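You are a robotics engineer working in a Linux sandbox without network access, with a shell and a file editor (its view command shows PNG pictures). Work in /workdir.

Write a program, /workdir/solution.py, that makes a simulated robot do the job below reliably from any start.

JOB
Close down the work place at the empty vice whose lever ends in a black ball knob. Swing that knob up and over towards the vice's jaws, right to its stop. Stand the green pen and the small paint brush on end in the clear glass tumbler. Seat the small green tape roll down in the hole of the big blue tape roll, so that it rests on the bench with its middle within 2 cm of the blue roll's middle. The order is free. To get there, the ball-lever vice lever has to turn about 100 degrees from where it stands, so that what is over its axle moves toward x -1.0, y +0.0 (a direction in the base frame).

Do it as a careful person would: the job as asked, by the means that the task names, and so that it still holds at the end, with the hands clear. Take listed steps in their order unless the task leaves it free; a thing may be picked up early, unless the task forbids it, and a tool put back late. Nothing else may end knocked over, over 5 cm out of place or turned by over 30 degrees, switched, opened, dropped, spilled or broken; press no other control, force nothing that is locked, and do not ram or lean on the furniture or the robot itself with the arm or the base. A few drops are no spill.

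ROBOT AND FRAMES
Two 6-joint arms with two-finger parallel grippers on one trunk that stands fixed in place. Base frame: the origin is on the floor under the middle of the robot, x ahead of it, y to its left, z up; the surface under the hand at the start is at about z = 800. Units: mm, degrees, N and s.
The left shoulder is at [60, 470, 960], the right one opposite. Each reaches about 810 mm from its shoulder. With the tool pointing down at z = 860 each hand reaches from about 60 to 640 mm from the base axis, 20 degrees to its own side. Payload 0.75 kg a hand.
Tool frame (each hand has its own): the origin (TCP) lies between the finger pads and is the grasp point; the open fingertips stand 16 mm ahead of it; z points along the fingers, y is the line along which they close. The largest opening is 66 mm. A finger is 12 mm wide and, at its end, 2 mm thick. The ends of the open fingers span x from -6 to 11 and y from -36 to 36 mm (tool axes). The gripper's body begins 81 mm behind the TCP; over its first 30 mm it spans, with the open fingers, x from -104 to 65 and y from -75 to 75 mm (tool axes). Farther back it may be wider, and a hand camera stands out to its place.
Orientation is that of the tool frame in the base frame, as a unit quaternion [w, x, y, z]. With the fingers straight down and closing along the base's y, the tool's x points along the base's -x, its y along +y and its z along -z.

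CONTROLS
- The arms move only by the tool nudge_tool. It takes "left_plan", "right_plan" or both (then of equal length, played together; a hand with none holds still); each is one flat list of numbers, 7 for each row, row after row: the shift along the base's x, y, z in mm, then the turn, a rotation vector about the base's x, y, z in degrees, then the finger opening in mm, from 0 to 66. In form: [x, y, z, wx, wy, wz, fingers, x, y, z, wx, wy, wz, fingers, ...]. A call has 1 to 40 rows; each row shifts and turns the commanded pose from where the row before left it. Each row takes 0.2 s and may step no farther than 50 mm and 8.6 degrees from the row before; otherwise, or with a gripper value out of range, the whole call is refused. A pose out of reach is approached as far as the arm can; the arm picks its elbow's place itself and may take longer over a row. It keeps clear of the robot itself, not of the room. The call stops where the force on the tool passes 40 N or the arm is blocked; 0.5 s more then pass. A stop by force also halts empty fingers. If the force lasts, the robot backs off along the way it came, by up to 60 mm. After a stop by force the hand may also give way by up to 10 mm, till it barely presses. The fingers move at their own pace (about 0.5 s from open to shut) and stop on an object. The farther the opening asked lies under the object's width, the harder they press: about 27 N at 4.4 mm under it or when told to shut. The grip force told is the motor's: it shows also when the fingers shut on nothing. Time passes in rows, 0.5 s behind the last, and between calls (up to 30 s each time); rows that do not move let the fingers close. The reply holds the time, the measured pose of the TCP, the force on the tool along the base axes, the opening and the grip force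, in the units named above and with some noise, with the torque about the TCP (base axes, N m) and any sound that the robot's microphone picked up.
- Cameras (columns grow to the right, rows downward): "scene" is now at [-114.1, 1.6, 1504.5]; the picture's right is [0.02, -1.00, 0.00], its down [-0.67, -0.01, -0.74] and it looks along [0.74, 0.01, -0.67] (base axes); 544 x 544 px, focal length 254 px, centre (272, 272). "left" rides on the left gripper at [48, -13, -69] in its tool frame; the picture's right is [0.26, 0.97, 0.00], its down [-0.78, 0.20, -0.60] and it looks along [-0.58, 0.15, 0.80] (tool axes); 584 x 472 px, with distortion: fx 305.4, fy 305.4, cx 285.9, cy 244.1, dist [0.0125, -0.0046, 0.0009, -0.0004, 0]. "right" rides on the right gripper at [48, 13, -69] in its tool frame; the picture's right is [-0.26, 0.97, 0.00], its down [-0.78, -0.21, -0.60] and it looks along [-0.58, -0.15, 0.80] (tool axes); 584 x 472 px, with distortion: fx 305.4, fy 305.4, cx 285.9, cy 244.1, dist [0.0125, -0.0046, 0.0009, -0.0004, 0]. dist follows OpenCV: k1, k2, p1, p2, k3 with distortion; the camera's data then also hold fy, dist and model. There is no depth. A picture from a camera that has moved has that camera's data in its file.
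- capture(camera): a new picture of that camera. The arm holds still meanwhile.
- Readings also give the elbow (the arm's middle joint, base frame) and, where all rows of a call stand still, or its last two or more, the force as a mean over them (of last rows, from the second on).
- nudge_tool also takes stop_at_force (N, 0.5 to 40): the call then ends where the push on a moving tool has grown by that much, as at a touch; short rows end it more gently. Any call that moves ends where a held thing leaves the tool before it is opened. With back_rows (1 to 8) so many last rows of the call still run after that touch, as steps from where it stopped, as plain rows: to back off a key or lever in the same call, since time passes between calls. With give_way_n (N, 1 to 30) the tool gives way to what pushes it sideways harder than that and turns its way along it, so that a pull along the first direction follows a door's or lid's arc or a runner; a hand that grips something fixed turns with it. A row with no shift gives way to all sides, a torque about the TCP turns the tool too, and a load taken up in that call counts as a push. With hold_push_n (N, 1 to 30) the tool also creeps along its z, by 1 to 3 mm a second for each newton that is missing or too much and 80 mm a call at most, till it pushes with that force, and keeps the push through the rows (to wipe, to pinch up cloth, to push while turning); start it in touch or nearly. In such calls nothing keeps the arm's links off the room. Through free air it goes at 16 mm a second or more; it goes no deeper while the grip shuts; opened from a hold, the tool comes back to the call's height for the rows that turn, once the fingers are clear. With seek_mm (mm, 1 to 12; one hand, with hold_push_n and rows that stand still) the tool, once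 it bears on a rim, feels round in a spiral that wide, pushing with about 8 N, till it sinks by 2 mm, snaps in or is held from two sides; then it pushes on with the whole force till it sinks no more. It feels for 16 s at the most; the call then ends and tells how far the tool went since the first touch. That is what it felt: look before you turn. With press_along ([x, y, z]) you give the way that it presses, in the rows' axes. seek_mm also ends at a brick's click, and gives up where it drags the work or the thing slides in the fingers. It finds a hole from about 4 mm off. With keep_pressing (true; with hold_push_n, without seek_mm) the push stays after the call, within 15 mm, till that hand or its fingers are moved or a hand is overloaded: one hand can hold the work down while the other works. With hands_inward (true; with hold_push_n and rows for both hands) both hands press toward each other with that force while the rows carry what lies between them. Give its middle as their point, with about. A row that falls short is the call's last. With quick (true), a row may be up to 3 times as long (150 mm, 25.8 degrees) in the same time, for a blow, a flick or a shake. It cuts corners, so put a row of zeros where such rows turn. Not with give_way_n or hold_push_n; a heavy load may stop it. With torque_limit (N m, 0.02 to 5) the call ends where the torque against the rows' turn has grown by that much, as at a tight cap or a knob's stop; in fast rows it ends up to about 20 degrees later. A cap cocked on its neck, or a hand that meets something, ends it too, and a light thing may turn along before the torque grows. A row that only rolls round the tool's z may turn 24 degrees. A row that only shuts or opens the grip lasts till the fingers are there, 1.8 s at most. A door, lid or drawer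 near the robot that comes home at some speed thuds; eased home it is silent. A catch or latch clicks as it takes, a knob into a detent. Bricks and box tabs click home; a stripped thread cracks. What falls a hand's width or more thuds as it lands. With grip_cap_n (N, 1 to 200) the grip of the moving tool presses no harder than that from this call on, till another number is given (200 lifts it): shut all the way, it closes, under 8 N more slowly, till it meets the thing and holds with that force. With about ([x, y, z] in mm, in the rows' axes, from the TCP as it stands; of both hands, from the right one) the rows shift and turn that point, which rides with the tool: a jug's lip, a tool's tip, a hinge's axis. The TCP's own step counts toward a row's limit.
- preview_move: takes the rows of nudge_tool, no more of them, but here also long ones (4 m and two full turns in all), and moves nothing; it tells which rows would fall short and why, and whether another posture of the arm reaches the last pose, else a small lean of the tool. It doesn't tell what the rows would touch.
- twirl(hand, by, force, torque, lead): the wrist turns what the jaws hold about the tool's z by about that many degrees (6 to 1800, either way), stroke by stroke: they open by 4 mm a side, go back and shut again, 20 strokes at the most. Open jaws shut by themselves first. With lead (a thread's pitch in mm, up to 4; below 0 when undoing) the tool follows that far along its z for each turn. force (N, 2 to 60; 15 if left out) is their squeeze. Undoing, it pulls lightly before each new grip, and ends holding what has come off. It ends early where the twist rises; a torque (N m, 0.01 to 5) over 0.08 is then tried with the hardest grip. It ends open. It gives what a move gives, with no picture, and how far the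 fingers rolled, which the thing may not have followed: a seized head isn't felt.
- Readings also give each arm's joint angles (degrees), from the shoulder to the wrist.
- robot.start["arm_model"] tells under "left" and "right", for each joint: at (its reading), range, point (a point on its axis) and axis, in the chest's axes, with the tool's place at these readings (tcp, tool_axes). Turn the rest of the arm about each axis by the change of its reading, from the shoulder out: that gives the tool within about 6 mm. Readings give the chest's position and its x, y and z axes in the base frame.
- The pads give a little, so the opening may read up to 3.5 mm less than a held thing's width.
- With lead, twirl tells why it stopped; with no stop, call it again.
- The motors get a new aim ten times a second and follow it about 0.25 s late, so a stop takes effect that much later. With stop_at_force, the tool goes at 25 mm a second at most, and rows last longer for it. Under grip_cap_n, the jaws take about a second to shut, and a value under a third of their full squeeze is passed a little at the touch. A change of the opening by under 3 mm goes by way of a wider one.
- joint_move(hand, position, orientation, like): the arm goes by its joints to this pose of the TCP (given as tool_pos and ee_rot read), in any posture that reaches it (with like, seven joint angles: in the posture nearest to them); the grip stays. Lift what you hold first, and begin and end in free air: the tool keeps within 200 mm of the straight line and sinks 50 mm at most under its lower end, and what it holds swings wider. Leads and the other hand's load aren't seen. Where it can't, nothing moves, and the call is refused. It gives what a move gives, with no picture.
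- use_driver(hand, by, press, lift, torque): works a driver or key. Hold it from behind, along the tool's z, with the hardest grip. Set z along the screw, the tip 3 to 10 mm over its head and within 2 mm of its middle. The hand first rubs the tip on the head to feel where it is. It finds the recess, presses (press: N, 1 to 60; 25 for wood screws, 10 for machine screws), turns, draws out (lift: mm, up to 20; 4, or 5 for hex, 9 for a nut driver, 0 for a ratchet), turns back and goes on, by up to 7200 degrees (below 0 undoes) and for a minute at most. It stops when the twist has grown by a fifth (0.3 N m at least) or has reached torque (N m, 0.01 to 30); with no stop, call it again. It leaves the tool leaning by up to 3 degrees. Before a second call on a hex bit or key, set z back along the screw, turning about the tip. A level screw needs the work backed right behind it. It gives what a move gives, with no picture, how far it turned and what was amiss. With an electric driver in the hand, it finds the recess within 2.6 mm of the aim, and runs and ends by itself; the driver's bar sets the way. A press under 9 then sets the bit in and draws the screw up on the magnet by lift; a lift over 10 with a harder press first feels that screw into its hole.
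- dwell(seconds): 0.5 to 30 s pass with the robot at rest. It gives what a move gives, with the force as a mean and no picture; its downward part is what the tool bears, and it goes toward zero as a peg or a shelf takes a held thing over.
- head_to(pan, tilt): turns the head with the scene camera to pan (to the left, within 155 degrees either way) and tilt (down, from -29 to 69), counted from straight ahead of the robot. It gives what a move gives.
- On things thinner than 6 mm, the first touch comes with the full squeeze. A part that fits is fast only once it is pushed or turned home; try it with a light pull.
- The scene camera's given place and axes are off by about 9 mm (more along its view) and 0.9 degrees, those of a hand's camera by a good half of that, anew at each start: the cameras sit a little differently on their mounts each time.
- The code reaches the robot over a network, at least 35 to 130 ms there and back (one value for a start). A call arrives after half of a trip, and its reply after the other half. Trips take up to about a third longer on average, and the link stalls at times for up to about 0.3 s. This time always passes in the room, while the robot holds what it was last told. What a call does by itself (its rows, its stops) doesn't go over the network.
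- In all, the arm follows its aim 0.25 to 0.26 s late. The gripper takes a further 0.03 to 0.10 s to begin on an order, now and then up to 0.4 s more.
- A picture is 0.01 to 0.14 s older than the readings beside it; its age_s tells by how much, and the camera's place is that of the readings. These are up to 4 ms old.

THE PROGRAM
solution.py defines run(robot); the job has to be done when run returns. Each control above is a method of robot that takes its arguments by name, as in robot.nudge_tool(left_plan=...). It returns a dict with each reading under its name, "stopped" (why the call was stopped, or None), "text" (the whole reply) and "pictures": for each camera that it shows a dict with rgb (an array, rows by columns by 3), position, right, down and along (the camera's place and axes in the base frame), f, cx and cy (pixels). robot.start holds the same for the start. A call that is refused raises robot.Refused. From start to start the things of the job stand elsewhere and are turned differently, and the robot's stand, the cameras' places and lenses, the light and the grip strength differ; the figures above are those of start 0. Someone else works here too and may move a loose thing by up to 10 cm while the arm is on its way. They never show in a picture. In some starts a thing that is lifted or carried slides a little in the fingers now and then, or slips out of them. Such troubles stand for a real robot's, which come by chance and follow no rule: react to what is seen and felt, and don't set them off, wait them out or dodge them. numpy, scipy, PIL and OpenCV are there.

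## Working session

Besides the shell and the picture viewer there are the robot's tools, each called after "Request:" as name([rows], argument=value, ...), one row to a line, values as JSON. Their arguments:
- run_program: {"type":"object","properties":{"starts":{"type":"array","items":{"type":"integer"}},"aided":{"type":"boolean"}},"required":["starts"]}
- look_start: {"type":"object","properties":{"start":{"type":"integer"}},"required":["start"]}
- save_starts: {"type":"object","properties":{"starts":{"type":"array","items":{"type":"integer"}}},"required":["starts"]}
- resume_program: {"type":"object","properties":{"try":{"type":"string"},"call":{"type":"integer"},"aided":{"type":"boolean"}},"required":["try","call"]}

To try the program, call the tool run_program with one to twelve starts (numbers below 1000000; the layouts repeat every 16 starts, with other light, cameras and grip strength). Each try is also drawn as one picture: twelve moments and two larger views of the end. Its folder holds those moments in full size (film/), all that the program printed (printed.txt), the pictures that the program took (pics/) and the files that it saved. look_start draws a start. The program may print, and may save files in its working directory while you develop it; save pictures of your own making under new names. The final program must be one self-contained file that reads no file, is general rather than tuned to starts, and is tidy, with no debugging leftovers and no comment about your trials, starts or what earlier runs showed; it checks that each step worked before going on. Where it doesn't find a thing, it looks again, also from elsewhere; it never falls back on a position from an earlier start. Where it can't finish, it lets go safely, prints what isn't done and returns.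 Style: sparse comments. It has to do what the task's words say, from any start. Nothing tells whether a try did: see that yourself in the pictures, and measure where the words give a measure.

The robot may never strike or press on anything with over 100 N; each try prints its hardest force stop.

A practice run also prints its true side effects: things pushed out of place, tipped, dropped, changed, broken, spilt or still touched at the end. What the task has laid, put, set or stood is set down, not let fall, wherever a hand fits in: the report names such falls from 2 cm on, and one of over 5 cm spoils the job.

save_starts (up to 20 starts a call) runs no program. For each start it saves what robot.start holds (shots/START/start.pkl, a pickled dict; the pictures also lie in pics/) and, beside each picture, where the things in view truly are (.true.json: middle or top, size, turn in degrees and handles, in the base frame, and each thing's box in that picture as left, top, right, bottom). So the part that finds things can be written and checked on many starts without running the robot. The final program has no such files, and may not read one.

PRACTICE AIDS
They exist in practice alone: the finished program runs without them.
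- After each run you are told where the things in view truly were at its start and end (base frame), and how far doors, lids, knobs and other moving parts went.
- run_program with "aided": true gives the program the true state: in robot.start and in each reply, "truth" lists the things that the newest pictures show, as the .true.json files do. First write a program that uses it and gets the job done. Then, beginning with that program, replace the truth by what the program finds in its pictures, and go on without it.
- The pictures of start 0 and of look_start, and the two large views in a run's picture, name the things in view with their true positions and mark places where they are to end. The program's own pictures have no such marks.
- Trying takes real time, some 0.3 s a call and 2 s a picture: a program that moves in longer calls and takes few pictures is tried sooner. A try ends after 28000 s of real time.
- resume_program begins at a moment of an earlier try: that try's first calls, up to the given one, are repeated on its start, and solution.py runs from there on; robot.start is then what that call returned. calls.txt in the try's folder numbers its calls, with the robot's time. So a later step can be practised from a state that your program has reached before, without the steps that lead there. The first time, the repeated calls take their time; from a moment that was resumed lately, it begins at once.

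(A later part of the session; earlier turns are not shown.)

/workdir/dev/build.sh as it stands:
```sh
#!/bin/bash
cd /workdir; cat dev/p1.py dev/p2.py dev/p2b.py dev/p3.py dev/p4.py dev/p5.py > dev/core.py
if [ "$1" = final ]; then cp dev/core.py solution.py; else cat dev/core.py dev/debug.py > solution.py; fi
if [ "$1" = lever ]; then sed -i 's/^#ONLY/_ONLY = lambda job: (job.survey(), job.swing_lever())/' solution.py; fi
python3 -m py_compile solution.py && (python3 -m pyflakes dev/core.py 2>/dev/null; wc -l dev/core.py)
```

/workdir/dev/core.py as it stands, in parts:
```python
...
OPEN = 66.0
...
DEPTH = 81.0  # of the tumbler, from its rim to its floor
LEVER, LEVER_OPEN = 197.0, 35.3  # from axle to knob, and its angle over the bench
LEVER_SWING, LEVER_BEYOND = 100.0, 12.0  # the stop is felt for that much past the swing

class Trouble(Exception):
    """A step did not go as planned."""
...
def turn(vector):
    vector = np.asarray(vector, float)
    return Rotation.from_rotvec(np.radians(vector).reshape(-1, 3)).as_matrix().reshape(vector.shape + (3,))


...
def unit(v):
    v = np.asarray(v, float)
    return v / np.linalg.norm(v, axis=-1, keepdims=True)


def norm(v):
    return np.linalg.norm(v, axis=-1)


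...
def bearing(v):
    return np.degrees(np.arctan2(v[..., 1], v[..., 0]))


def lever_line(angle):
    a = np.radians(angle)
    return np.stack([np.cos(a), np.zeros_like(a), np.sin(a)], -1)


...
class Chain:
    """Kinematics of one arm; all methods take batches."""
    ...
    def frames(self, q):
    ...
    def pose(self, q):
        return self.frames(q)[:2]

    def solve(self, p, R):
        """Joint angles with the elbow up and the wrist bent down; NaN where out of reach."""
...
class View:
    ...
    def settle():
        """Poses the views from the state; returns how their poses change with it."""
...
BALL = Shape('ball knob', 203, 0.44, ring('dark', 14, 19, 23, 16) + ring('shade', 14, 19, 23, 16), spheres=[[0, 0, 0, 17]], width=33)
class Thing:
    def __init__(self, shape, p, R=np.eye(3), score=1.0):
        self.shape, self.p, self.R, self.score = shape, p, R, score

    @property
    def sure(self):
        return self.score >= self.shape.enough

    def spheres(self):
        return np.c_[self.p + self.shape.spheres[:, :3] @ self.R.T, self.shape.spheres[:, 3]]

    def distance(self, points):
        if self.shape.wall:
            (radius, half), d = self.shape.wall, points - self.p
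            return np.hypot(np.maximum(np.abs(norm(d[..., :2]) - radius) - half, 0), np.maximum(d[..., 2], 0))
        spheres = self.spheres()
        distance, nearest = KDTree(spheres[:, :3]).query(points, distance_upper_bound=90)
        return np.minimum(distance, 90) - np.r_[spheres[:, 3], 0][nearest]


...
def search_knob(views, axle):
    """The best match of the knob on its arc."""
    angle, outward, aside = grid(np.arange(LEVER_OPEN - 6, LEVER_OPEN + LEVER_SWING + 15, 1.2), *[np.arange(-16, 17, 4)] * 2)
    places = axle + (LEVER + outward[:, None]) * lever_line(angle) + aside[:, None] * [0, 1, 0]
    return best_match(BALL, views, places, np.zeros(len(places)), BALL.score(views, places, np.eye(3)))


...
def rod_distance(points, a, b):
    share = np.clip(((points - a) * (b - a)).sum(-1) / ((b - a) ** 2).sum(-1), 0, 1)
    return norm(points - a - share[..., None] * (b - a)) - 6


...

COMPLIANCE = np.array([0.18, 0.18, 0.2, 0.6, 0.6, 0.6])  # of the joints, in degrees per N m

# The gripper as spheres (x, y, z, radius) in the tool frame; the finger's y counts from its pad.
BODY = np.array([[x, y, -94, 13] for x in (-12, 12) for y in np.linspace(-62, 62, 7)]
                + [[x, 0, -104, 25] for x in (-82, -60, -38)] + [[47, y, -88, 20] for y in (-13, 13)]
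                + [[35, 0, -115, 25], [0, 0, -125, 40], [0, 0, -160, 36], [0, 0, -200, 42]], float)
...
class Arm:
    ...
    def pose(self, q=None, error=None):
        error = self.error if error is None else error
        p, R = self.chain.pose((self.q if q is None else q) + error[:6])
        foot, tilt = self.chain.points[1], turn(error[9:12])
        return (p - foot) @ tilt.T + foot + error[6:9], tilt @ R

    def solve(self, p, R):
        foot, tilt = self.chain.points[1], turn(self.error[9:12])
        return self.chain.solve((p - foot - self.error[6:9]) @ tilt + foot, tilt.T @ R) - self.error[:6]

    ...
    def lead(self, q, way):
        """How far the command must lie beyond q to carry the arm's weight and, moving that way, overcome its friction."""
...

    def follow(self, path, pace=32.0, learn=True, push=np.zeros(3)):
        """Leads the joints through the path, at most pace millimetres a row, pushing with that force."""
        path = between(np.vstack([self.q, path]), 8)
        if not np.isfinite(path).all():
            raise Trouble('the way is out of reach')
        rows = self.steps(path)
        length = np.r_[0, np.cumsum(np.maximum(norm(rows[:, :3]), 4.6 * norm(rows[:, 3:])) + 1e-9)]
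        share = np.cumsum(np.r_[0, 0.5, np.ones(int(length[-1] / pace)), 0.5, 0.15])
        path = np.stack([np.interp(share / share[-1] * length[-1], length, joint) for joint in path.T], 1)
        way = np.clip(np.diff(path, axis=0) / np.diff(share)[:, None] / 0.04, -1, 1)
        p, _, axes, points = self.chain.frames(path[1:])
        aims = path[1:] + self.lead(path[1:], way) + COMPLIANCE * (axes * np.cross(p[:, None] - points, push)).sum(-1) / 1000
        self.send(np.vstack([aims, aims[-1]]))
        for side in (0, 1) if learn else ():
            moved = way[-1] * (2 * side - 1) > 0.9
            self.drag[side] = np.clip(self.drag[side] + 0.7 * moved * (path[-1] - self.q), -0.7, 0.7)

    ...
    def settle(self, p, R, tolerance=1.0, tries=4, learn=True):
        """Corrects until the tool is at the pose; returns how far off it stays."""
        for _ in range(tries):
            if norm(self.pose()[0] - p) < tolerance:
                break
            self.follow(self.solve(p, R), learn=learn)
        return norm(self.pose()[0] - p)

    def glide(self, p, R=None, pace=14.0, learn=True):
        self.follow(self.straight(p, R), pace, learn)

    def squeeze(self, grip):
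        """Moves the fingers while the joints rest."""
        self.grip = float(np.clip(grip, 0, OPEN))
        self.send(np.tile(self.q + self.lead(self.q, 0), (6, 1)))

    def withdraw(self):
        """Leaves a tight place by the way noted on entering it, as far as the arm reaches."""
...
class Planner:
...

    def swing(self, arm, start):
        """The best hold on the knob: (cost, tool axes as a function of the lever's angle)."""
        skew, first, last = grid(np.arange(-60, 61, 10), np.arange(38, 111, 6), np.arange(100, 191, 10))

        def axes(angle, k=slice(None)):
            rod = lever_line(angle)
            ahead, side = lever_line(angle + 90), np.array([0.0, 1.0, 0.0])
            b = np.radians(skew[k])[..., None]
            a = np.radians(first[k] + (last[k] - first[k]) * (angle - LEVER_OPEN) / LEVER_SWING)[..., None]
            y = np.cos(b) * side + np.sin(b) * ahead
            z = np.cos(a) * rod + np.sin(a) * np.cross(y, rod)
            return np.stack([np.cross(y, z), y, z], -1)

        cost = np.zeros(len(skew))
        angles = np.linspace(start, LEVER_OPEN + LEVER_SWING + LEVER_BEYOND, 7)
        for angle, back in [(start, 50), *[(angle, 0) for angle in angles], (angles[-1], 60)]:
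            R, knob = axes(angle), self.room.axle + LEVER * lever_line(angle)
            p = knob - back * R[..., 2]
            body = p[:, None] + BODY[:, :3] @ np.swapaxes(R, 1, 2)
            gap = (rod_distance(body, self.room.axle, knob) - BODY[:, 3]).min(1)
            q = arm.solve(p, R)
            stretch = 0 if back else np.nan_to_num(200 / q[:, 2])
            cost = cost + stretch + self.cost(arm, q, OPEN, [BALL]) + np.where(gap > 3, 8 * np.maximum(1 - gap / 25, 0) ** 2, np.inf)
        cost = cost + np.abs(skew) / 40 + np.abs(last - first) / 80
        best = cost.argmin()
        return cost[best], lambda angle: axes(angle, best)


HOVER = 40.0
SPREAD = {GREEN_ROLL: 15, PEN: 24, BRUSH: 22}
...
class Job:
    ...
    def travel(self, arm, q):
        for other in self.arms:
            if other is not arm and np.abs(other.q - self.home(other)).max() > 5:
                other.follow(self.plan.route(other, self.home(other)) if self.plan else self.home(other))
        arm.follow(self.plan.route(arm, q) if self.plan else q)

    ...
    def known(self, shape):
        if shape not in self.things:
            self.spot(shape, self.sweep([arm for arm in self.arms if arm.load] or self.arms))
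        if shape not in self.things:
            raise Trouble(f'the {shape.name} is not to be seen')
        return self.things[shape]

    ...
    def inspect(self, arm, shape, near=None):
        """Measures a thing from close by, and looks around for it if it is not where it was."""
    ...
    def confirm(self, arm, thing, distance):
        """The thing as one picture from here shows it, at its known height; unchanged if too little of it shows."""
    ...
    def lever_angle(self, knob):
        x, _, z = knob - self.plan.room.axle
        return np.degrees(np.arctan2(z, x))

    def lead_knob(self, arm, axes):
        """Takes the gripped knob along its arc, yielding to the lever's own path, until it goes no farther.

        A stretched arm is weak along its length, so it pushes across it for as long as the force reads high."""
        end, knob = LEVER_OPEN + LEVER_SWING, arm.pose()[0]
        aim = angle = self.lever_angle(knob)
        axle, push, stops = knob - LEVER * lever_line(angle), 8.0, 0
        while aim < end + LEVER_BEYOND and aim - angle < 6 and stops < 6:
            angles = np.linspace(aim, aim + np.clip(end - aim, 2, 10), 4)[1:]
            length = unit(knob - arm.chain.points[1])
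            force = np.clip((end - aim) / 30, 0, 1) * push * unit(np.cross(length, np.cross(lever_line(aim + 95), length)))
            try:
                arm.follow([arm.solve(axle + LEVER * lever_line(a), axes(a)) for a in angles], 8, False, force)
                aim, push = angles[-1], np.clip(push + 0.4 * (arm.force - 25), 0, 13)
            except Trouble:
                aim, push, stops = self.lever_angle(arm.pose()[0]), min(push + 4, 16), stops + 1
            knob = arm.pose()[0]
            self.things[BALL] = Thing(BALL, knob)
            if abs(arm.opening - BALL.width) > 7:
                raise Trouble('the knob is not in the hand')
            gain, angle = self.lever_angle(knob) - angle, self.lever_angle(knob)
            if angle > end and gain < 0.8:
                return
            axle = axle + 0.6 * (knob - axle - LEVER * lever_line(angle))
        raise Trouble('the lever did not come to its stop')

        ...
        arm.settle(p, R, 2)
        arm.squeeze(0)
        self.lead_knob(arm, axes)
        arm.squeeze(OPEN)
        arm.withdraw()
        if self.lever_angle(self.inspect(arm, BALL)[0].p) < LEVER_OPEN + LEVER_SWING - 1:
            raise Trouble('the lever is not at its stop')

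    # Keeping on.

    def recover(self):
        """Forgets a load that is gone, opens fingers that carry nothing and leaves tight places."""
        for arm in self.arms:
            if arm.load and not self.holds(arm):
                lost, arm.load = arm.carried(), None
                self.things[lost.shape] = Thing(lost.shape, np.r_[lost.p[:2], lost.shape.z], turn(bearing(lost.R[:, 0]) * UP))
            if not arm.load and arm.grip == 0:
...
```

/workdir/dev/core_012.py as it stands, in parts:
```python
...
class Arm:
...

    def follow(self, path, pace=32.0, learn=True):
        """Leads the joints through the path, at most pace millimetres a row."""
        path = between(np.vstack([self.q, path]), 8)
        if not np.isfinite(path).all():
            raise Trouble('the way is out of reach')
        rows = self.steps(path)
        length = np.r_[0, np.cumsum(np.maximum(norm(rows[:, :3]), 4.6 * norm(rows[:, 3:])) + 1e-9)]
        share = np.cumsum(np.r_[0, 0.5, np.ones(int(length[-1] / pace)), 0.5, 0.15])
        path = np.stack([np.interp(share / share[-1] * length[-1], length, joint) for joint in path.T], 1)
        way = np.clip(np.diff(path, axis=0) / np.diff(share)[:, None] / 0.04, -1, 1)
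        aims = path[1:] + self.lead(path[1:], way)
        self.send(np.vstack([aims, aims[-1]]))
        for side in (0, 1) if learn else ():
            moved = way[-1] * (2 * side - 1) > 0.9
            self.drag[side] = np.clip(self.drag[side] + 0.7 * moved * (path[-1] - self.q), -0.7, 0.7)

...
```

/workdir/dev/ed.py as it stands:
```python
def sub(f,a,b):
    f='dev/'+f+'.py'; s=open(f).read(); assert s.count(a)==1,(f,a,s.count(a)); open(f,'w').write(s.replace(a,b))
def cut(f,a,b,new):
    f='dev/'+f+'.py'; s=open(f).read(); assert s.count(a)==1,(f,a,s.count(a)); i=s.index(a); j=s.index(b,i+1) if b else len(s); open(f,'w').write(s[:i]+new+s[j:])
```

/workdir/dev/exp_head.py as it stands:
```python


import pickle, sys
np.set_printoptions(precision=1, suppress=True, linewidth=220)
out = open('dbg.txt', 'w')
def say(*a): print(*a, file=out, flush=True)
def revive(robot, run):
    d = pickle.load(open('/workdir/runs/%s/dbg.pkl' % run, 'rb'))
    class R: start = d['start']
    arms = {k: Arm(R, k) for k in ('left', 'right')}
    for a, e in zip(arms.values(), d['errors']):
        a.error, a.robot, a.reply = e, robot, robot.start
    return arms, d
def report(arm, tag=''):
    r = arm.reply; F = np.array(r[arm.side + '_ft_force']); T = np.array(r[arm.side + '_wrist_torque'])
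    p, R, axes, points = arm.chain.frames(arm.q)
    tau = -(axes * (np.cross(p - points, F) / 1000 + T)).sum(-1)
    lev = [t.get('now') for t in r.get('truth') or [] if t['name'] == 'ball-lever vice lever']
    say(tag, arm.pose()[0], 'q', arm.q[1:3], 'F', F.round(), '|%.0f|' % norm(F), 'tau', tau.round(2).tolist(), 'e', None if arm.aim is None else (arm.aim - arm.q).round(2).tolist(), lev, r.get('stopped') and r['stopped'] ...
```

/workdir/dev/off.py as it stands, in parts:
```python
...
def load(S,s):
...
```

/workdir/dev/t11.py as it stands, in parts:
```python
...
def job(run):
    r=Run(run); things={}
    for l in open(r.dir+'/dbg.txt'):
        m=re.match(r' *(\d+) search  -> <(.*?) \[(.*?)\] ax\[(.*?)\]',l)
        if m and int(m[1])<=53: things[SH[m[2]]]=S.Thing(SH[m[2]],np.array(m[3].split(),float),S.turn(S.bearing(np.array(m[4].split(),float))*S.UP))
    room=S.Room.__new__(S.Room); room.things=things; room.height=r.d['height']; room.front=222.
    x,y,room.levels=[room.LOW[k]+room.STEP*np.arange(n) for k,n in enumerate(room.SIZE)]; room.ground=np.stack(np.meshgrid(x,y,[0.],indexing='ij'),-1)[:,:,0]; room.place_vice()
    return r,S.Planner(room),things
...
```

```bash
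cd /workdir && export OMP_NUM_THREADS=1; cat > dev/fric.py <<'E'
from rep import *
log,model=pickle.load(open('runs/016_start0/free.pkl','rb'))
ch=S.Chain(model,np.array([0.1,0.1,960]))
q0,q,aim,F,T=[np.array(x,float) for x in zip(*log)]
p,R,ax,pt=ch.frames(q)
Jv=np.cross(ax,p[:,None]-pt)/1000; Jw=ax   # n,6,3
s=np.sign(q-q0); ok=(np.abs(q-q0)>1).all(1)
print(ok.sum(), 'F rms',F.std(0),'T rms',T.std(0), 'max',S.norm(F).max())
def fit(name,G,Y):
    A=(G*s[:,None,:])[ok].reshape(-1,6); y=Y[ok].ravel()
    x=np.linalg.lstsq(A,y,rcond=None)[0]; print(name,x,'res',(y-A@x).std().round(2)); return x
J=np.concatenate([Jv,Jw],2)
inv=np.linalg.inv(J)  # wrench = inv @ tau
fit('full',-inv[:,:3],F)
fit('pinv v',-np.linalg.pinv(Jv),F)
for L in (0.05,0.1,0.2,0.3,1):
  for lam in (0,0.01,0.02,0.03,0.05,0.08):
    Js=np.concatenate([Jv,Jw*L],2); G=np.linalg.solve(np.swapaxes(Js,1,2)@Js+lam**2*np.eye(6),np.swapaxes(Js,1,2))
    A=(-G[:,:3]*s[:,None,:])[ok].reshape(-1,6); y=F[ok].ravel(); x=np.linalg.lstsq(A,y,rcond=None)[0]
    tt=(-G[:,3:]*L*s[:,None,:])[ok]@x
    print(L,lam,x,'res',(y-A@x).std().round(2),'T res',(tt-T[ok]).std().round(3))
E
python3 dev/fric.py | sort -t's' -k2 | awk 'NR<=40' | cut -c1-120
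```

```text
1 0.05 [ 0.24  3.25  1.76 -0.02  0.39  0.09] res 3.1 T res 1.35
0.3 0.05 [ 0.25  3.32  1.89 -0.02  0.46  0.1 ] res 3.12 T res 1.276
0.2 0.05 [ 0.25  3.39  2.04 -0.02  0.52  0.11] res 3.19 T res 1.187
0.1 0.03 [0.25 3.13 1.87 0.09 0.44 0.13] res 3.26 T res 1.13
0.2 0.03 [0.24 2.9  1.52 0.07 0.41 0.13] res 3.28 T res 1.306
0.3 0.03 [0.23 2.82 1.43 0.05 0.37 0.12] res 3.36 T res 1.343
0.05 0.02 [0.27 3.16 2.01 0.11 0.28 0.14] res 3.42 T res 0.994
0.1 0.02 [0.23 2.81 1.51 0.17 0.39 0.14] res 3.42 T res 1.259
1 0.03 [0.23 2.74 1.36 0.04 0.33 0.1 ] res 3.47 T res 1.371
1 0.08 [ 0.26  3.81  2.43 -0.03  0.42  0.1 ] res 3.54 T res 1.309
0.1 0.05 [ 0.29  3.55  2.53 -0.14  0.4   0.1 ] res 3.57 T res 0.859
0.3 0.08 [ 0.27  3.87  2.65 -0.05  0.54  0.11] res 3.6 T res 1.143
0.05 0.01 [0.23 2.68 1.42 0.27 0.34 0.14] res 3.63 T res 1.262
0.05 0.03 [ 0.3   3.41  2.46 -0.34  0.18  0.14] res 3.68 T res 0.768
0.2 0.08 [ 0.28  3.91  2.87 -0.07  0.6   0.1 ] res 3.71 T res 0.977
0.2 0.02 [0.22 2.58 1.27 0.15 0.33 0.12] res 3.76 T res 1.342
0.3 0.02 [0.22 2.51 1.22 0.13 0.3  0.11] res 3.9 T res 1.356
1 0.02 [0.22 2.44 1.17 0.12 0.28 0.1 ] res 4.03 T res 1.365
0.1 0.08 [ 0.32  3.99  3.36 -0.56  0.35  0.05] res 4.12 T res 0.592
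0.05 0.05 [ 0.32  3.7   3.05 -0.38  0.14  0.09] res 4.13 T res 0.467
0.1 0.01 [0.21 2.36 1.14 0.27 0.29 0.1 ] res 4.23 T res 1.342
0.05 0.08 [ 0.35  4.03  3.66 -0.24  0.17 -0.09] res 4.49 T res 0.297
0.2 0.01 [0.21 2.21 1.04 0.25 0.25 0.07] res 4.58 T res 1.352
pinv v [   0.37    3.55    3.16   -0.06    0.   -142.8 ] res 4.63
0.3 0.01 [0.21 2.18 1.02 0.24 0.24 0.06] res 4.67 T res 1.353
1 0.01 [0.21 2.15 1.   0.23 0.23 0.06] res 4.73 T res 1.352
full [0.21 2.01 0.92 0.29 0.2  0.01] res 5.1
0.05 0 [0.21 2.01 0.92 0.29 0.2  0.01] res 5.1 T res 1.349
0.1 0 [0.21 2.01 0.92 0.29 0.2  0.01] res 5.1 T res 1.349
0.2 0 [0.21 2.01 0.92 0.29 0.2  0.01] res 5.1 T res 1.349
0.3 0 [0.21 2.01 0.92 0.29 0.2  0.01] res 5.1 T res 1.349
1 0 [0.21 2.01 0.92 0.29 0.2  0.01] res 5.1 T res 1.349
158 F rms [13.96  6.93  6.41] T rms [0.15 0.26 0.26] max 32.83184429787641
```

```bash
cd /workdir && export OMP_NUM_THREADS=1; cat > dev/fric.py <<'E'
from rep import *
log,model=pickle.load(open('runs/016_start0/free.pkl','rb'))
ch=S.Chain(model,np.array([0.1,0.1,960]))
q0,q,aim,F,T=[np.array(x,float) for x in zip(*log)]
p,R,ax,pt=ch.frames(q)
Jv=np.cross(ax,p[:,None]-pt)/1000; Jw=ax
s=np.sign(q-q0); ok=(np.abs(q-q0)>1).all(1)
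tq=np.zeros(q.shape)
for c,m,n in ((pt[:,2],0.8,2),(pt[:,4],0.6,3),(p-110*R[...,2],0.75,6)):
    tq[:,:n]+=(ax*np.cross(c[:,None]-pt,-0.0098*m*S.UP)).sum(-1)[:,:n]
X=np.concatenate([s[:,:,None]*np.eye(6),(s*abs(tq))[:,:,None]*np.eye(6)[:,1:3],tq[:,:,None]*np.eye(6)[:,1:3]],2)
res=[]
def fit(name,G):
    A=(-G@X)[ok].reshape(-1,X.shape[2]); y=F[ok].ravel(); x=np.linalg.lstsq(A,y,rcond=None)[0]; res.append(((y-A@x).std().round(2),name,x))
for L in (0.0,0.03,0.1,0.3,1):
  for lam in (0.003,0.02,0.04,0.06,0.1):
    Js=np.concatenate([Jv,Jw*L],2); fit((L,lam),np.linalg.solve(np.swapaxes(Js,1,2)@Js+lam**2*np.eye(6),np.swapaxes(Js,1,2))[:,:3])
Jwr=np.cross(ax,pt[:,4:5]-pt)/1000
for lam in (0.003,0.02,0.04,0.06,0.1):
    for nm,J in (('wrist',Jwr),('tcp3',Jv)):
        J=J*(np.arange(6)<3)[:,None]; fit((nm,lam),np.linalg.solve(np.swapaxes(J,1,2)@J+lam**2*np.eye(3),np.swapaxes(J,1,2)))
for r in sorted(res,key=lambda r:r[0])[:6]: print(*r)
tau=-((Jv@F[...,None])[...,0]+(Jw@T[...,None])[...,0])
for i in range(14): print(q[i].round(),s[i].astype(int),F[i].round(),T[i],tau[i].round(1))
E
python3 dev/fric.py | cut -c1-200
```

```text
2.91 (1, 0.06) [ 0.24  0.66 -1.89 -0.03  0.39  0.1   0.37  0.89 -0.11 -0.07]
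2.92 (0.3, 0.04) [ 0.24  2.11 -1.47 -0.02  0.4   0.13  0.12  0.73 -0.1  -0.06]
2.95 (1, 0.04) [ 0.24  2.27 -1.55 -0.02  0.36  0.11  0.09  0.73 -0.09 -0.05]
2.97 ('wrist', 0.06) [ 0.26  1.33 -1.02 -0.    0.    0.    0.26  0.65 -0.1  -0.05]
2.99 (0.3, 0.06) [ 0.25  0.58 -1.53 -0.04  0.45  0.12  0.39  0.85 -0.12 -0.07]
3.2 (0.1, 0.02) [ 0.25  3.36 -1.03  0.08  0.37  0.17 -0.07  0.6  -0.09 -0.06]
[18. 25. 38.  4. 77. -9.] [-1 -1 -1 -1  1  1] [ 6. -2. -4.] [-0.22 -0.37 -0.06] [ 0.  -3.4 -1.1 -0.   0.9  0. ]
[ 21.  28.  41.   7.  80. -12.] [ 1  1  1  1  1 -1] [-6.  2. -2.] [-0.1  -0.37  0.08] [-0.2  0.7 -0.6 -0.  -1.  -0. ]
[ 13.  31.  33.  -0.  73. -15.] [-1  1 -1 -1 -1 -1] [-26.   6. -15.] [ 0.02  0.14 -0.05] [-0.2 -3.7 -6.6 -0.1 -6.1  0. ]
[ 26.  18.  30.  -3.  85. -17.] [ 1 -1 -1 -1  1 -1] [11. -3.  3.] [-0.09 -0.13 -0.04] [ 0.6 -1.8  0.7  0.2  2.1  0. ]
[ 13.  15.  75.  30.  30. -36.] [-1 -1  1  1 -1 -1] [21. -5.  7.] [ 0.19  0.37 -0.24] [ 0.9 -0.3  4.7 -0.2  2.7  0.1]
[ 10.  12.  72.  33.  32. -33.] [-1 -1 -1  1  1  1] [ 1. -1. -9.] [-0.17 -0.33  0.21] [-0.3 -5.3 -3.9  0.4 -1.  -0.1]
[  8.  20.  80.  25.  24. -31.] [-1  1  1 -1 -1  1] [3. 0. 6.] [-0.04  0.42 -0.15] [ 0.3  2.7  2.6 -0.2  0.8 -0.1]
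[ 20.  22.  82.  37.  37. -27.] [1 1 1 1 1 1] [-2.  1.  2.] [ 0.07 -0.38  0.2 ] [0.2 1.9 1.  0.  0.4 0.1]
[ 28.   7.  67. -20.  61.  22.] [ 1 -1 -1 -1  1  1] [ 1.  0. -9.] [-0.22 -0.36 -0.17] [ 0.3 -4.3 -3.3 -0.4 -0.7 -0. ]
[ 31.  10.  64. -23.  58.  20.] [ 1  1 -1 -1 -1 -1] [-15.  10. -12.] [-0.12  0.07 -0.01] [ 1.9 -1.7 -5.7 -0.3 -4.1 -0.1]
[ 23.  12.  72. -15.  66.  28.] [-1  1  1  1  1  1] [-0. -0.  4.] [-0.05 -0.38 -0.13] [-0.2  2.2  1.7  0.2  0.7  0.1]
[ 21.  -0.  74. -28.  68.  15.] [-1 -1  1 -1  1 -1] [13. -5.  6.] [-0.22 -0.32 -0.19] [-1.6 -0.3  3.6 -0.   3.4 -0.1]
[ 36.  16.  59. -19.  61.  22.] [ 1  1 -1  1 -1  1] [-14.  12. -10.] [0.25 0.32 0.15] [ 1.7 -1.8 -5.5 -0.  -4.4  0. ]
[ 38.  13.  62. -23.  63.  20.] [ 1 -1  1 -1  1 -1] [ 18. -13.   9.] [-0.3  -0.21 -0.21] [-1.2  0.4  5.4  0.2  4.8 -0. ]
```

```bash
cd /workdir && cat > dev/exp1.py <<'E'
COMPLIANCE = np.full(6, 0.7)
def run(robot):
    arms, d = revive(robot, '014_start0')
    arm = arms['left']; arm.grip = 0
    knob, R0 = arm.pose()
    axle = knob - LEVER * lever_line(LEVER_OPEN)
    def go(a, b, pace, push):
        length = unit(knob - arm.chain.points[1])
        force = push * unit(np.cross(length, np.cross(lever_line(a + 95), length)))
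        try: arm.follow([arm.solve(axle + LEVER * lever_line(x), turn([0, (x - LEVER_OPEN) * 0.3, 0]) @ R0) for x in np.linspace(a, b, 4)[1:]], pace, False, force)
        except Trouble as t: pass
        r = arm.reply; F = np.array(r['left_ft_force']); x, _, z = arm.pose()[0] - axle
        say('  to %.0f: at %.1f r %.1f' % (b, np.degrees(np.arctan2(z, x)), np.hypot(x, z)), F.round(), '|%.0f|' % norm(F), [round(135.3 - t.get('now'), 1) for t in r.get('truth') or [] if t['name'] == 'ball-lever vice lever'], r.get('stopped') and r['stopped'][:17])
        return not r['stopped']
    for pace, push in [(8, 0), (3, 0), (8, 3), (8, 6), (3, 6), (8, 9), (3, 9), (8, 12)]:
        say('pace', pace, 'push', push)
        go(36, 46, pace, push) and go(46, 56, pace, push)
        x, _, z = arm.pose()[0] - axle
        go(np.degrees(np.arctan2(z, x)), 36, 3, -3)
E
cat dev/core.py dev/exp_head.py dev/exp1.py > solution.py
```

```text
(no output)
```

Request:
resume_program(try="014_start0", call=168, aided=true)

```text
start 0: the program ran to its end; ended at 368 s after 32 calls; force stops 13, the hardest at 49 N; side effects: vice3 lever is still touched; picture: runs/017_start0/film.png
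truly, at the start (base frame, mm): ball-lever vice lever middle [620.0, 113.0, 924.0], turned to 100.0 degrees (shut 0.0, open 100.0); green pen middle [420.0, -163.0, 804.0], turned 174.0 degrees; tumbler middle [423.0, -9.0, 846.0], turned 10.0 degrees; paint brush middle [245.0, -313.0, 806.0], turned -104.0 degrees; insulating tape middle [290.0, 371.0, 809.0], turned -49.0 degrees; slotted stator middle [391.0, -610.0, 908.0], turned -117.0 degrees; ball-lever vice jaw middle [433.0, 113.0, 879.0], slid to -12.0 (shut -14.0, open 2.0); insulation slip middle [394.0, 165.0, 800.0], turned 170.0 degrees; slotted stator middle [395.0, -610.0, 836.0], turned -170.0 degrees; masking tape middle [422.0, 290.0, 812.0], turned -180.0 degrees; wound stator middle [478.0, 408.0, 898.0], turned -179.0 degrees; wound stator middle [522.0, 409.0, 935.0], turned 91.0 degrees; wound stator middle [566.0, 408.0, 972.0], turned -90.0 degrees; wound stator middle [434.0, 409.0, 861.0], turned 179.0 degrees; wound stator middle [390.0, 408.0, 824.0], turned -89.0 degrees; wound stator middle [522.0, 409.0, 861.0], turned 178.0 degrees
truly, at the end (base frame, mm): ball-lever vice lever middle [620.0, 113.0, 924.0], turned to 100.0 degrees (shut 0.0, open 100.0); green pen middle [449.0, -22.0, 876.0], turned 34.0 degrees; tumbler middle [423.0, -9.0, 846.0], turned 10.0 degrees; paint brush middle [441.0, -2.0, 876.0], turned -162.0 degrees; insulating tape middle [425.0, 291.0, 809.0], turned 8.0 degrees; spray trigger middle [788.0, -50.0, 972.0], turned to -0.0 degrees (shut 0.0, open 20.0); spray bottle middle [812.0, -50.0, 909.0], turned 180.0 degrees; slotted stator middle [850.0, 365.0, 908.0], turned -129.0 degrees; ball-lever vice jaw middle [433.0, 113.0, 879.0], slid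 to -12.0 (shut -14.0, open 2.0); slotted stator middle [391.0, -610.0, 908.0], turned -117.0 degrees; insulation slip middle [509.0, -36.0, 800.0], turned 160.0 degrees; wound stator middle [654.0, 408.0, 898.0], turned 179.0 degrees; wound stator middle [610.0, 408.0, 935.0], turned 91.0 degrees; wound stator middle [698.0, 408.0, 861.0], turned 89.0 degrees; slotted stator middle [849.0, 365.0, 836.0], turned -128.0 degrees; wound stator middle [566.0, 408.0, 972.0], turned -90.0 degrees
truly, parts that move: ball-lever vice lever turns from 0 (shut) to 100 (open) degrees: 100 at the start, 81 to 100 on the way, 100 at the end; ball-lever vice jaw slides from -14 (shut) to 2 (open) mm: -12 at the start, -12 to -9.7 on the way, -12 at the end; spray trigger turns from 0 (shut) to 20 (open) degrees: -0 at the start, -0 to -0 on the way, -0 at the end
```

```bash
cd /workdir && cat runs/017_start0/dbg.txt
```

```text
pace 8 push 0
  to 46: at 44.9 r 195.4 [ 33. -12.  -7.] |36| [44.8] None
  to 56: at 54.9 r 193.4 [ 32. -12.  -6.] |35| [54.3] None
  to 36: at 34.7 r 188.9 [-4.  2.  0.] |5| [35.3] stopped in row 26
pace 3 push 0
  to 46: at 42.7 r 186.3 [ 33. -14. -12.] |37| [42.6] None
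  to 56: at 52.7 r 182.7 [ 32. -14.  -8.] |36| [51.8] None
  to 36: at 34.4 r 174.7 [9. 1. 2.] |10| [35.3] stopped in row 18
pace 8 push 3
  to 46: at 34.3 r 174.8 [-12.   7.   2.] |14| [35.3] stopped in row 4 
  to 36: at 34.0 r 175.0 [0. 3. 1.] |3| [35.3] stopped in row 4 
pace 8 push 6
  to 46: at 34.2 r 175.0 [-14.   5.   1.] |15| [35.3] stopped in row 5 
  to 36: at 34.1 r 175.0 [-12.   6.   0.] |13| [35.3] stopped in row 4 
pace 3 push 6
  to 46: at 34.2 r 174.9 [-11.   5.   1.] |12| [35.3] stopped in row 5 
  to 36: at 33.9 r 175.1 [-4.  4.  3.] |6| [35.3] stopped in row 5 
pace 8 push 9
  to 46: at 34.1 r 175.2 [-13.   6.   0.] |14| [35.3] stopped in row 6 
  to 36: at 34.0 r 174.8 [-3.  3.  1.] |4| [35.3] stopped in row 4 
pace 3 push 9
  to 46: at 34.4 r 174.9 [-10.   3.   1.] |11| [35.5] stopped in row 5 
  to 36: at 34.0 r 175.1 [-11.   7.   1.] |13| [35.3] stopped in row 5 
pace 8 push 12
  to 46: at 34.1 r 175.1 [-4.  2.  0.] |5| [35.3] stopped in row 5 
  to 36: at 34.0 r 175.1 [-10.   5.   1.] |11| [35.3] stopped in row 5 
```

```bash
cd /workdir && cat > dev/exp1.py <<'E'
COMPLIANCE = np.full(6, 0.7)
def run(robot):
    arms, d = revive(robot, '014_start0')
    arm = arms['left']; arm.grip = 0
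    knob, R0 = arm.pose()
    axle = knob - LEVER * lever_line(LEVER_OPEN)
    S = dict(a=35.3)
    ax = lambda x: turn([0, (x - LEVER_OPEN) * 0.3, 0]) @ R0
    def truth():
        for t in arm.reply.get('truth') or []:
            if t['name'] == 'ball-lever vice lever': S['a'] = 135.3 - t['now']
    def go(a, b, pace, push, quiet=False):
        length = unit(knob - arm.chain.points[1])
        force = push * unit(np.cross(length, np.cross(lever_line(a + 95), length)))
        try: arm.follow([arm.solve(axle + LEVER * lever_line(x), ax(x)) for x in np.linspace(a, b, 4)[1:]], pace, False, force)
        except Trouble as t: pass
        r = arm.reply; F = np.array(r['left_ft_force']); x, y, z = arm.pose()[0] - axle; truth()
        if not quiet or r['stopped']: say('  to %.0f: at %.1f r %.1f y %.1f o %.1f' % (b, np.degrees(np.arctan2(z, x)), np.hypot(x, z), y, arm.opening), F.round(), '|%.0f|' % norm(F), np.round(r['left_wrist_torque'], 1), 'true %.1f' % S['a'], r.get('stopped') and r['stopped'][:17])
        return not r['stopped']
    def regrip():
        arm.squeeze(55); truth()
        p, R = axle + LEVER * lever_line(S['a']), ax(S['a'])
        arm.glide(p - 15 * R[:, 2], R, learn=False); arm.glide(p, R, learn=False); arm.settle(p, R, 2, 2, False); arm.squeeze(0); truth()
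    for pace, push in [(8, 3), (8, 6), (3, 6), (8, 9), (8, -3), (3, 0), (14, 0)]:
        say('pace', pace, 'push', push)
        a = S['a']
        go(a, a + 8, pace, push) and go(a + 8, a + 16, pace, push)
        for _ in range(3):
            if S['a'] > 39.5:
                regrip(); go(S['a'], 37, 3, 0, True)
        regrip()
E
cat dev/core.py dev/exp_head.py dev/exp1.py > solution.py
```

```text
(no output)
```

Request:
resume_program(try="014_start0", call=168, aided=true)

```text
start 0: the program ran to its end; ended at 431 s after 63 calls; force stops 4, the hardest at 40 N; side effects: vice3 lever is still touched; picture: runs/018_start0/film.png
truly, at the start (base frame, mm): ball-lever vice lever middle [620.0, 113.0, 924.0], turned to 100.0 degrees (shut 0.0, open 100.0); green pen middle [420.0, -163.0, 804.0], turned 174.0 degrees; tumbler middle [423.0, -9.0, 846.0], turned 10.0 degrees; paint brush middle [245.0, -313.0, 806.0], turned -104.0 degrees; insulating tape middle [290.0, 371.0, 809.0], turned -49.0 degrees; slotted stator middle [391.0, -610.0, 908.0], turned -117.0 degrees; ball-lever vice jaw middle [433.0, 113.0, 879.0], slid to -12.0 (shut -14.0, open 2.0); insulation slip middle [394.0, 165.0, 800.0], turned 170.0 degrees; slotted stator middle [395.0, -610.0, 836.0], turned -170.0 degrees; masking tape middle [422.0, 290.0, 812.0], turned -180.0 degrees; wound stator middle [478.0, 408.0, 898.0], turned -179.0 degrees; wound stator middle [522.0, 409.0, 935.0], turned 91.0 degrees; wound stator middle [566.0, 408.0, 972.0], turned -90.0 degrees; wound stator middle [434.0, 409.0, 861.0], turned 179.0 degrees; wound stator middle [390.0, 408.0, 824.0], turned -89.0 degrees; wound stator middle [522.0, 409.0, 861.0],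 turned 178.0 degrees
truly, at the end (base frame, mm): ball-lever vice lever middle [619.0, 113.0, 926.0], turned to 98.1 degrees (shut 0.0, open 100.0); green pen middle [449.0, -22.0, 876.0], turned 34.0 degrees; tumbler middle [423.0, -9.0, 846.0], turned 10.0 degrees; paint brush middle [441.0, -2.0, 876.0], turned -162.0 degrees; insulating tape middle [425.0, 291.0, 809.0], turned 8.0 degrees; spray trigger middle [788.0, -50.0, 972.0], turned to -0.0 degrees (shut 0.0, open 20.0); spray bottle middle [812.0, -50.0, 909.0], turned 180.0 degrees; slotted stator middle [850.0, 365.0, 908.0], turned -129.0 degrees; slotted stator middle [391.0, -610.0, 908.0], turned -117.0 degrees; ball-lever vice jaw middle [432.0, 113.0, 879.0], slid to -11.8 (shut -14.0, open 2.0); wound stator middle [654.0, 408.0, 898.0], turned 179.0 degrees; wound stator middle [610.0, 408.0, 935.0], turned 91.0 degrees; slotted stator middle [849.0, 365.0, 836.0], turned -128.0 degrees; wound stator middle [698.0, 408.0, 861.0], turned 89.0 degrees; insulation slip middle [509.0, -36.0, 800.0], turned 160.0 degrees; wound stator middle [566.0, 408.0, 972.0], turned -90.0 degrees
truly, parts that move: ball-lever vice lever turns from 0 (shut) to 100 (open) degrees: 100 at the start, 81.2 to 100 on the way, 98.1 at the end; ball-lever vice jaw slides from -14 (shut) to 2 (open) mm: -12 at the start, -12 to -9.7 on the way, -11.8 at the end; spray trigger turns from 0 (shut) to 20 (open) degrees: -0 at the start, -0 to -0 on the way, -0 at the end
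```

```bash
cd /workdir && cat runs/018_start0/dbg.txt
```

```text
pace 8 push 3
  to 43: at 35.8 r 196.7 y 0.0 o 31.7 [-4.  0.  1.] |4| [ 0.2 -0.1  0.6] true 35.8 stopped in row 4 
pace 8 push 6
  to 44: at 36.2 r 196.5 y 0.9 o 31.8 [ 7. -2.  0.] |7| [ 0.1  0.2 -0. ] true 36.1 stopped in row 4 
pace 3 push 6
  to 44: at 36.3 r 196.7 y 0.2 o 31.7 [ 6. -3. -1.] |7| [0.2 0.  0.3] true 36.3 stopped in row 6 
pace 8 push 9
  to 44: at 36.5 r 196.8 y 0.2 o 31.7 [ 3. -1. -0.] |3| [ 0.2 -0.1  0.6] true 36.5 stopped in row 5 
pace 8 push -3
  to 45: at 43.3 r 195.1 y 2.0 o 33.0 [ 33. -15.  -2.] |36| [ 0.1 -0.4  0. ] true 42.9 None
  to 53: at 50.5 r 190.1 y 1.7 o 31.4 [ 30. -14.  -1.] |33| [-0.1 -0.1 -0.3] true 49.4 None
pace 3 push 0
  to 47: at 46.3 r 196.1 y 1.0 o 32.5 [ 33. -13.  -7.] |36| [ 0.1 -0.4 -0.2] true 46.2 None
  to 55: at 54.5 r 194.1 y 1.1 o 32.2 [ 30. -12.  -5.] |33| [-0.1 -0.  -0.6] true 54.0 None
pace 14 push 0
  to 47: at 46.0 r 195.4 y 0.6 o 32.3 [ 32. -12.  -8.] |35| [ 0.1 -0.4 -0.1] true 45.9 None
  to 55: at 53.9 r 193.5 y 0.8 o 32.2 [ 31. -12.  -5.] |33| [ 0.2 -0.1 -0.2] true 53.4 None
```

```bash
cd /workdir && export OMP_NUM_THREADS=1; cat dev/ed.py; python3 - <<'E'
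import sys; sys.path.insert(0,'dev')
from ed import *
cut('p4','    def swing(self, arm, start):','HOVER = 40.0','''    def holding_knob(self, arm, angle, R, back=0):
        """Joint angles and cost of tool axes at the knob, or that far behind it."""
        knob = self.room.axle + LEVER * lever_line(angle)
        p = knob - back * R[..., 2]
        gap = (rod_distance(p[..., None, :] + BODY[:, :3] @ np.swapaxes(R, -1, -2), self.room.axle, knob) - BODY[:, 3]).min(-1)
        q = arm.solve(p, R)
        return q, self.cost(arm, q, OPEN, [BALL]) + np.where(gap > 3, 8 * np.maximum(1 - gap / 25, 0) ** 2, np.inf)

    def swing(self, arm, start):
        """The best way to lead the knob to its stop: (cost, lever angles, tool axes at each).

        The tool pivots on the knob so that shoulder and elbow turn the same way; else their friction reads as a large force."""
        angles = [start]
        while angles[-1] < LEVER_SHUT + LEVER_BEYOND:
            angles.append(angles[-1] + np.clip(LEVER_SHUT - angles[-1], 2, 9))
        skew, pivot = np.radians(np.meshgrid(np.arange(-60, 61, 10), np.arange(34, 260, 2), indexing='ij'))[..., None]
        rod, ahead = [lever_line(np.array(angles) + a)[:, None, None] for a in (0, 90)]
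        y = np.cos(skew) * [0, 1, 0] + np.sin(skew) * ahead
        z = np.cos(pivot) * rod + np.sin(pivot) * np.cross(y, rod)
        R = np.stack([np.cross(y, z), y, z], -1)
        last, total = self.holding_knob(arm, start, R[0])
        total, before = total + self.holding_knob(arm, start, R[0], 50)[1] + np.abs(skew[..., 0]), []
        for angle, gain, axes in zip(angles[1:], np.diff(angles), R[1:]):
            q, cost = self.holding_knob(arm, angle, axes)
            change = np.nan_to_num(q[:, None] - last[:, :, None]) / gain
            together = np.maximum(change[..., 1:3].min(-1), -change[..., 1:3].max(-1))
            ways = total[..., None] + gain * (0.6 * np.clip(1 - together / 0.12, 0, 1) + 0.03 * np.square(change).max(-1))
            last, total = q, ways.min(1) + cost * gain / 15
            before.append(ways.argmin(1))
        total = total + self.holding_knob(arm, angles[-1], R[-1], 60)[1]
        hold, *pivots = np.unravel_index(total.argmin(), total.shape)
        for choice in before[::-1]:
            pivots.insert(0, choice[hold, pivots[0]])
        return total.min(), angles, R[np.arange(len(angles)), hold, pivots]


''')
sub('p1','''LEVER, LEVER_OPEN = 197.0, 35.3  # from axle to knob, and its angle over the bench
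LEVER_SWING, LEVER_BEYOND = 100.0, 12.0  # the stop is felt for that much past the swing''','''LEVER = 197.0  # from axle to knob
LEVER_OPEN, LEVER_SHUT = 35.3, 135.3  # its angles over the bench
LEVER_BEYOND = 12.0  # the stop is felt for that much past shut''')
sub('p2b','LEVER_OPEN + LEVER_SWING + 15','LEVER_SHUT + 15')
cut('p5','    def lead_knob(self, arm, axes):','    # Keeping on.','''    def lead_knob(self, arm, angles, axes):
        """Takes the gripped knob along its arc, yielding to the lever's own path, until it goes no farther."""
        angle = angles[0]
        axle = arm.pose()[0] - LEVER * lever_line(angle)
        for aim, R in zip(angles[1:], axes[1:]):
            arm.follow(arm.solve(axle + LEVER * lever_line(aim), R), 14, False)
            knob = arm.pose()[0]
            self.things[BALL] = Thing(BALL, knob)
            if abs(arm.opening - BALL.width) > 7:
                raise Trouble('the knob is not in the hand')
            gain, angle = self.lever_angle(knob) - angle, self.lever_angle(knob)
            if angle > LEVER_SHUT and gain < 0.8:
                return
            if aim - angle > 8:
                break
            axle = axle + 0.6 * (knob - axle - LEVER * lever_line(angle))
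        raise Trouble('the lever did not come to its stop')

    def swing_lever(self):
        start = self.lever_angle(self.known(BALL).p)
        arm = min(self.arms, key=lambda arm: self.plan.swing(arm, start)[0])
        arm.grip = OPEN
        knob, _ = self.inspect(arm, BALL)
        cost, angles, axes = self.plan.swing(arm, self.lever_angle(knob.p))
        if not np.isfinite(cost):
            raise Trouble('no way to reach the knob')
        R = axes[0]
        self.travel(arm, arm.solve(knob.p - 50 * R[:, 2], R))
        arm.settle(knob.p - 50 * R[:, 2], R, 3, 1, False)
        p = self.confirm(arm, knob, 135).p
        self.handled[BALL], arm.way_out = arm, (0, 60)
        arm.glide(p, R, learn=False)
        arm.settle(p, R, 2.5, 2, False)
        arm.squeeze(0)
        self.lead_knob(arm, angles, axes)
        arm.squeeze(OPEN)
        arm.withdraw()
        if self.lever_angle(self.inspect(arm, BALL)[0].p) < LEVER_SHUT - 1:
            raise Trouble('the lever is not at its stop')

''')
sub('p3','''COMPLIANCE = np.array([0.18, 0.18, 0.2, 0.6, 0.6, 0.6])  # of the joints, in degrees per N m

''','')
sub('p3','''    def follow(self, path, pace=32.0, learn=True, push=np.zeros(3)):
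        """Leads the joints through the path, at most pace millimetres a row, pushing with that force."""''','''    def follow(self, path, pace=32.0, learn=True):
        """Leads the joints through the path, at most pace millimetres a row."""''')
sub('p3','''        p, _, axes, points = self.chain.frames(path[1:])
        aims = path[1:] + self.lead(path[1:], way) + COMPLIANCE * (axes * np.cross(p[:, None] - points, push)).sum(-1) / 1000
''','''        aims = path[1:] + self.lead(path[1:], way)
''')
sub('p3','''    @property
    def force(self):
        return norm(self.reply[self.side + '_ft_force'])

''','')
E
dev/build.sh lever; cat > dev/t12.py <<'E'
from t11 import *
for s in sys.argv[1:]:
    r,plan,things=job(s); t=time.time()
    c,an,ax,arm=min([(*plan.swing(a,35.3),a) for a in r.arms.values()],key=lambda t:t[0])
    q=arm.solve(plan.room.axle+197*S.lever_line(np.array(an)),ax)
    print(s,arm.side,'cost %.1f'%c,'%.1fs'%(time.time()-t),'y0',ax[0][:,1])
    for nm,v in [('ang',an),('q2',q[:,1]),('q3',q[:,2]),('q4',q[:,3]),('q5',q[:,4]),('q6',q[:,5]),('down',np.degrees(np.arcsin(-ax[:,2,2]))),('yaw',S.bearing(ax[:,:,2]))]: print('%5s'%nm,' '.join('%4.0f'%x for x in v))
E
python3 dev/t12.py 014_start0 014_start9 014_start10
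```

```text
def sub(f,a,b):
    f='dev/'+f+'.py'; s=open(f).read(); assert s.count(a)==1,(f,a,s.count(a)); open(f,'w').write(s.replace(a,b))
def cut(f,a,b,new):
    f='dev/'+f+'.py'; s=open(f).read(); assert s.count(a)==1,(f,a,s.count(a)); i=s.index(a); j=s.index(b,i+1) if b else len(s); open(f,'w').write(s[:i]+new+s[j:])
1355 dev/core.py
014_start0 left cost 29.7 2.6s y0 [ 0.37  0.77 -0.52]
  ang   35   44   53   62   71   80   89   98  107  116  125  134  136  138  140  142  144  146  148
   q2   55   51   48   45   43   41   40   39   31   26   26   28   28   29   29   29   30   30   31
   q3   42   40   39   37   35   33   31   30   47   57   59   60   62   62   63   64   65   66   66
   q4   49   39   33   27   19   12    4   -4  -12  -20  -26  -31  -32  -33  -34  -35  -36  -37  -37
   q5   12   26   37   48   58   68   76   85   78   75   81   87   87   88   88   88   89   89   90
   q6  -21  -16  -15  -14  -12  -11   -9   -6   -2    5   12   18   20   22   24   25   27   29   31
 down   13   20   25   32   39   47   55   61   61   59   59   58   57   56   55   55   54   53   52
  yaw  -34  -41  -45  -48  -48  -46  -41  -30  -18   -7    8   22   24   26   27   29   31   32   34
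014_start9 left cost 20.8 2.6s y0 [ 0.5   0.5  -0.71]
  ang   35   44   53   62   71   80   89   98  107  116  125  134  136  138  140  142  144  146  148
   q2   50   47   44   41   38   34   32   31   23   24   25   27   27   28   28   28   29   30   30
   q3   56   54   53   51   47   45   43   42   56   58   62   66   67   68   69   70   71   72   72
   q4   97   83   72   59   44   30   13   -3  -14  -27  -36  -42  -43  -44  -45  -46  -46  -47  -47
   q5   40   47   53   60   68   74   83   90   85   92   97  102  102  103  103  104  104  105  105
   q6  -67  -62  -59  -54  -49  -45  -40  -35  -30  -21  -12   -2    1    3    6    8   11   13   15
 down    5    9   14   22   34   46   60   72   72   67   59   51   49   48   46   45   43   42   41
  yaw  -50  -57  -63  -67  -70  -68  -61  -36   -6   33   52   61   62   63   64   65   66   67   68
014_start10 right cost 28.0 2.7s y0 [-0.5   0.5   0.71]
  ang   35   44   53   62   71   80   89   98  107  116  125  134  136  138  140  142  144  146  148
   q2   59   56   52   50   39   36   34   33   29   29   30   31   32   32   33   34   34   35   36
   q3   39   38   37   32   50   47   45   43   49   50   53   57   58   59   59   60   60   60   60
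   q4   97   84   73   59   62   44   27   11   -2  -15  -26  -34  -35  -37  -38  -39  -40  -41  -42
   q5   25   34   42   52   45   53   61   70   71   78   83   87   88   89   90   91   92   93   94
   q6  -52  -46  -43  -37  -50  -41  -34  -27  -21  -14   -5    4    6    8   10   12   14   16   18
 down    5    9   14   22   23   34   46   57   61   63   59   52   51   49   48   47   45   44   42
  yaw   50   57   63   67   66   65   61   48   30    4  -17  -29  -31  -33  -35  -36  -38  -39  -41
```

```bash
cd /workdir && export OMP_NUM_THREADS=1; sed -i 's/gain \* (0.6 \* np.clip(1 - together \/ 0.12, 0, 1) + /gain * (np.clip(2 - together \/ 0.06, 0, 4) + /' dev/p4.py; dev/build.sh lever; python3 dev/t12.py 014_start0 014_start9 014_start10
```

```text
1355 dev/core.py
014_start0 left cost 84.0 2.9s y0 [ 0.37  0.77 -0.52]
  ang   35   44   53   62   71   80   89   98  107  116  125  134  136  138  140  142  144  146  148
   q2   55   51   48   45   43   41   40   17   16   15   16   17   17   18   18   19   19   20   21
   q3   42   40   39   37   35   33   31   81   79   79   81   83   84   85   85   86   86   86   87
   q4   49   39   33   27   19   12    4   -1  -16  -26  -35  -42  -44  -45  -47  -48  -49  -50  -51
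   q5   12   26   37   48   58   68   76   26   39   49   57   62   63   64   65   67   68   69   70
   q6  -21  -16  -15  -14  -12  -11   -9   -8    4   12   20   29   32   34   36   38   40   41   43
 down   13   20   25   32   39   47   55   31   40   45   47   46   45   45   44   44   43   42   42
  yaw  -34  -41  -45  -48  -48  -46  -41  -36  -29  -20   -9   -0    2    4    5    7    9   10   12
014_start9 left cost 51.6 3.3s y0 [ 0.5   0.5  -0.71]
  ang   35   44   53   62   71   80   89   98  107  116  125  134  136  138  140  142  144  146  148
   q2   49   46   42   39   35   31   29   27   27   27   29   30   30   31   31   31   32   32   33
   q3   63   61   58   56   53   52   50   49   50   52   57   61   62   64   65   66   67   67   68
   q4  116   96   79   65   49   34   16   -0  -16  -28  -37  -43  -44  -44  -45  -45  -46  -46  -46
   q5   38   44   50   56   63   69   76   83   91   97  103  107  107  107  108  108  109  109  110
   q6  -85  -74  -66  -60  -54  -49  -43  -36  -29  -22  -13   -3   -0    2    5    7    9   12   14
 down   -1    4   11   19   30   42   56   69   74   67   58   49   48   46   45   43   42   41   40
  yaw  -44  -54  -61  -66  -68  -67  -61  -41    6   43   59   67   68   69   69   70   71   72   73
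014_start10 right cost 82.2 3.2s y0 [-0.44  0.64  0.63]
  ang   35   44   53   62   71   80   89   98  107  116  125  134  136  138  140  142  144  146  148
   q2   55   51   48   46   44   42   40   18   17   17   18   19   20   20   21   21   22   23   24
   q3   44   43   40   37   33   31   29   76   74   74   76   78   79   80   80   80   81   81   81
   q4   88   69   56   45   35   25   14   18   -2  -17  -28  -37  -38  -40  -41  -43  -44  -45  -46
   q5   15   25   36   46   56   65   74   31   42   51   58   64   65   66   67   68   70   71   72
   q6  -49  -36  -30  -25  -22  -20  -17  -26  -11   -0   10   20   22   24   26   29   31   33   35
 down   10   14   21   28   37   46   54   36   45   50   51   48   47   47   46   45   44   43   42
  yaw   42   50   55   58   59   57   51   45   35   22    7   -5   -7   -9  -11  -13  -15  -17  -19
```

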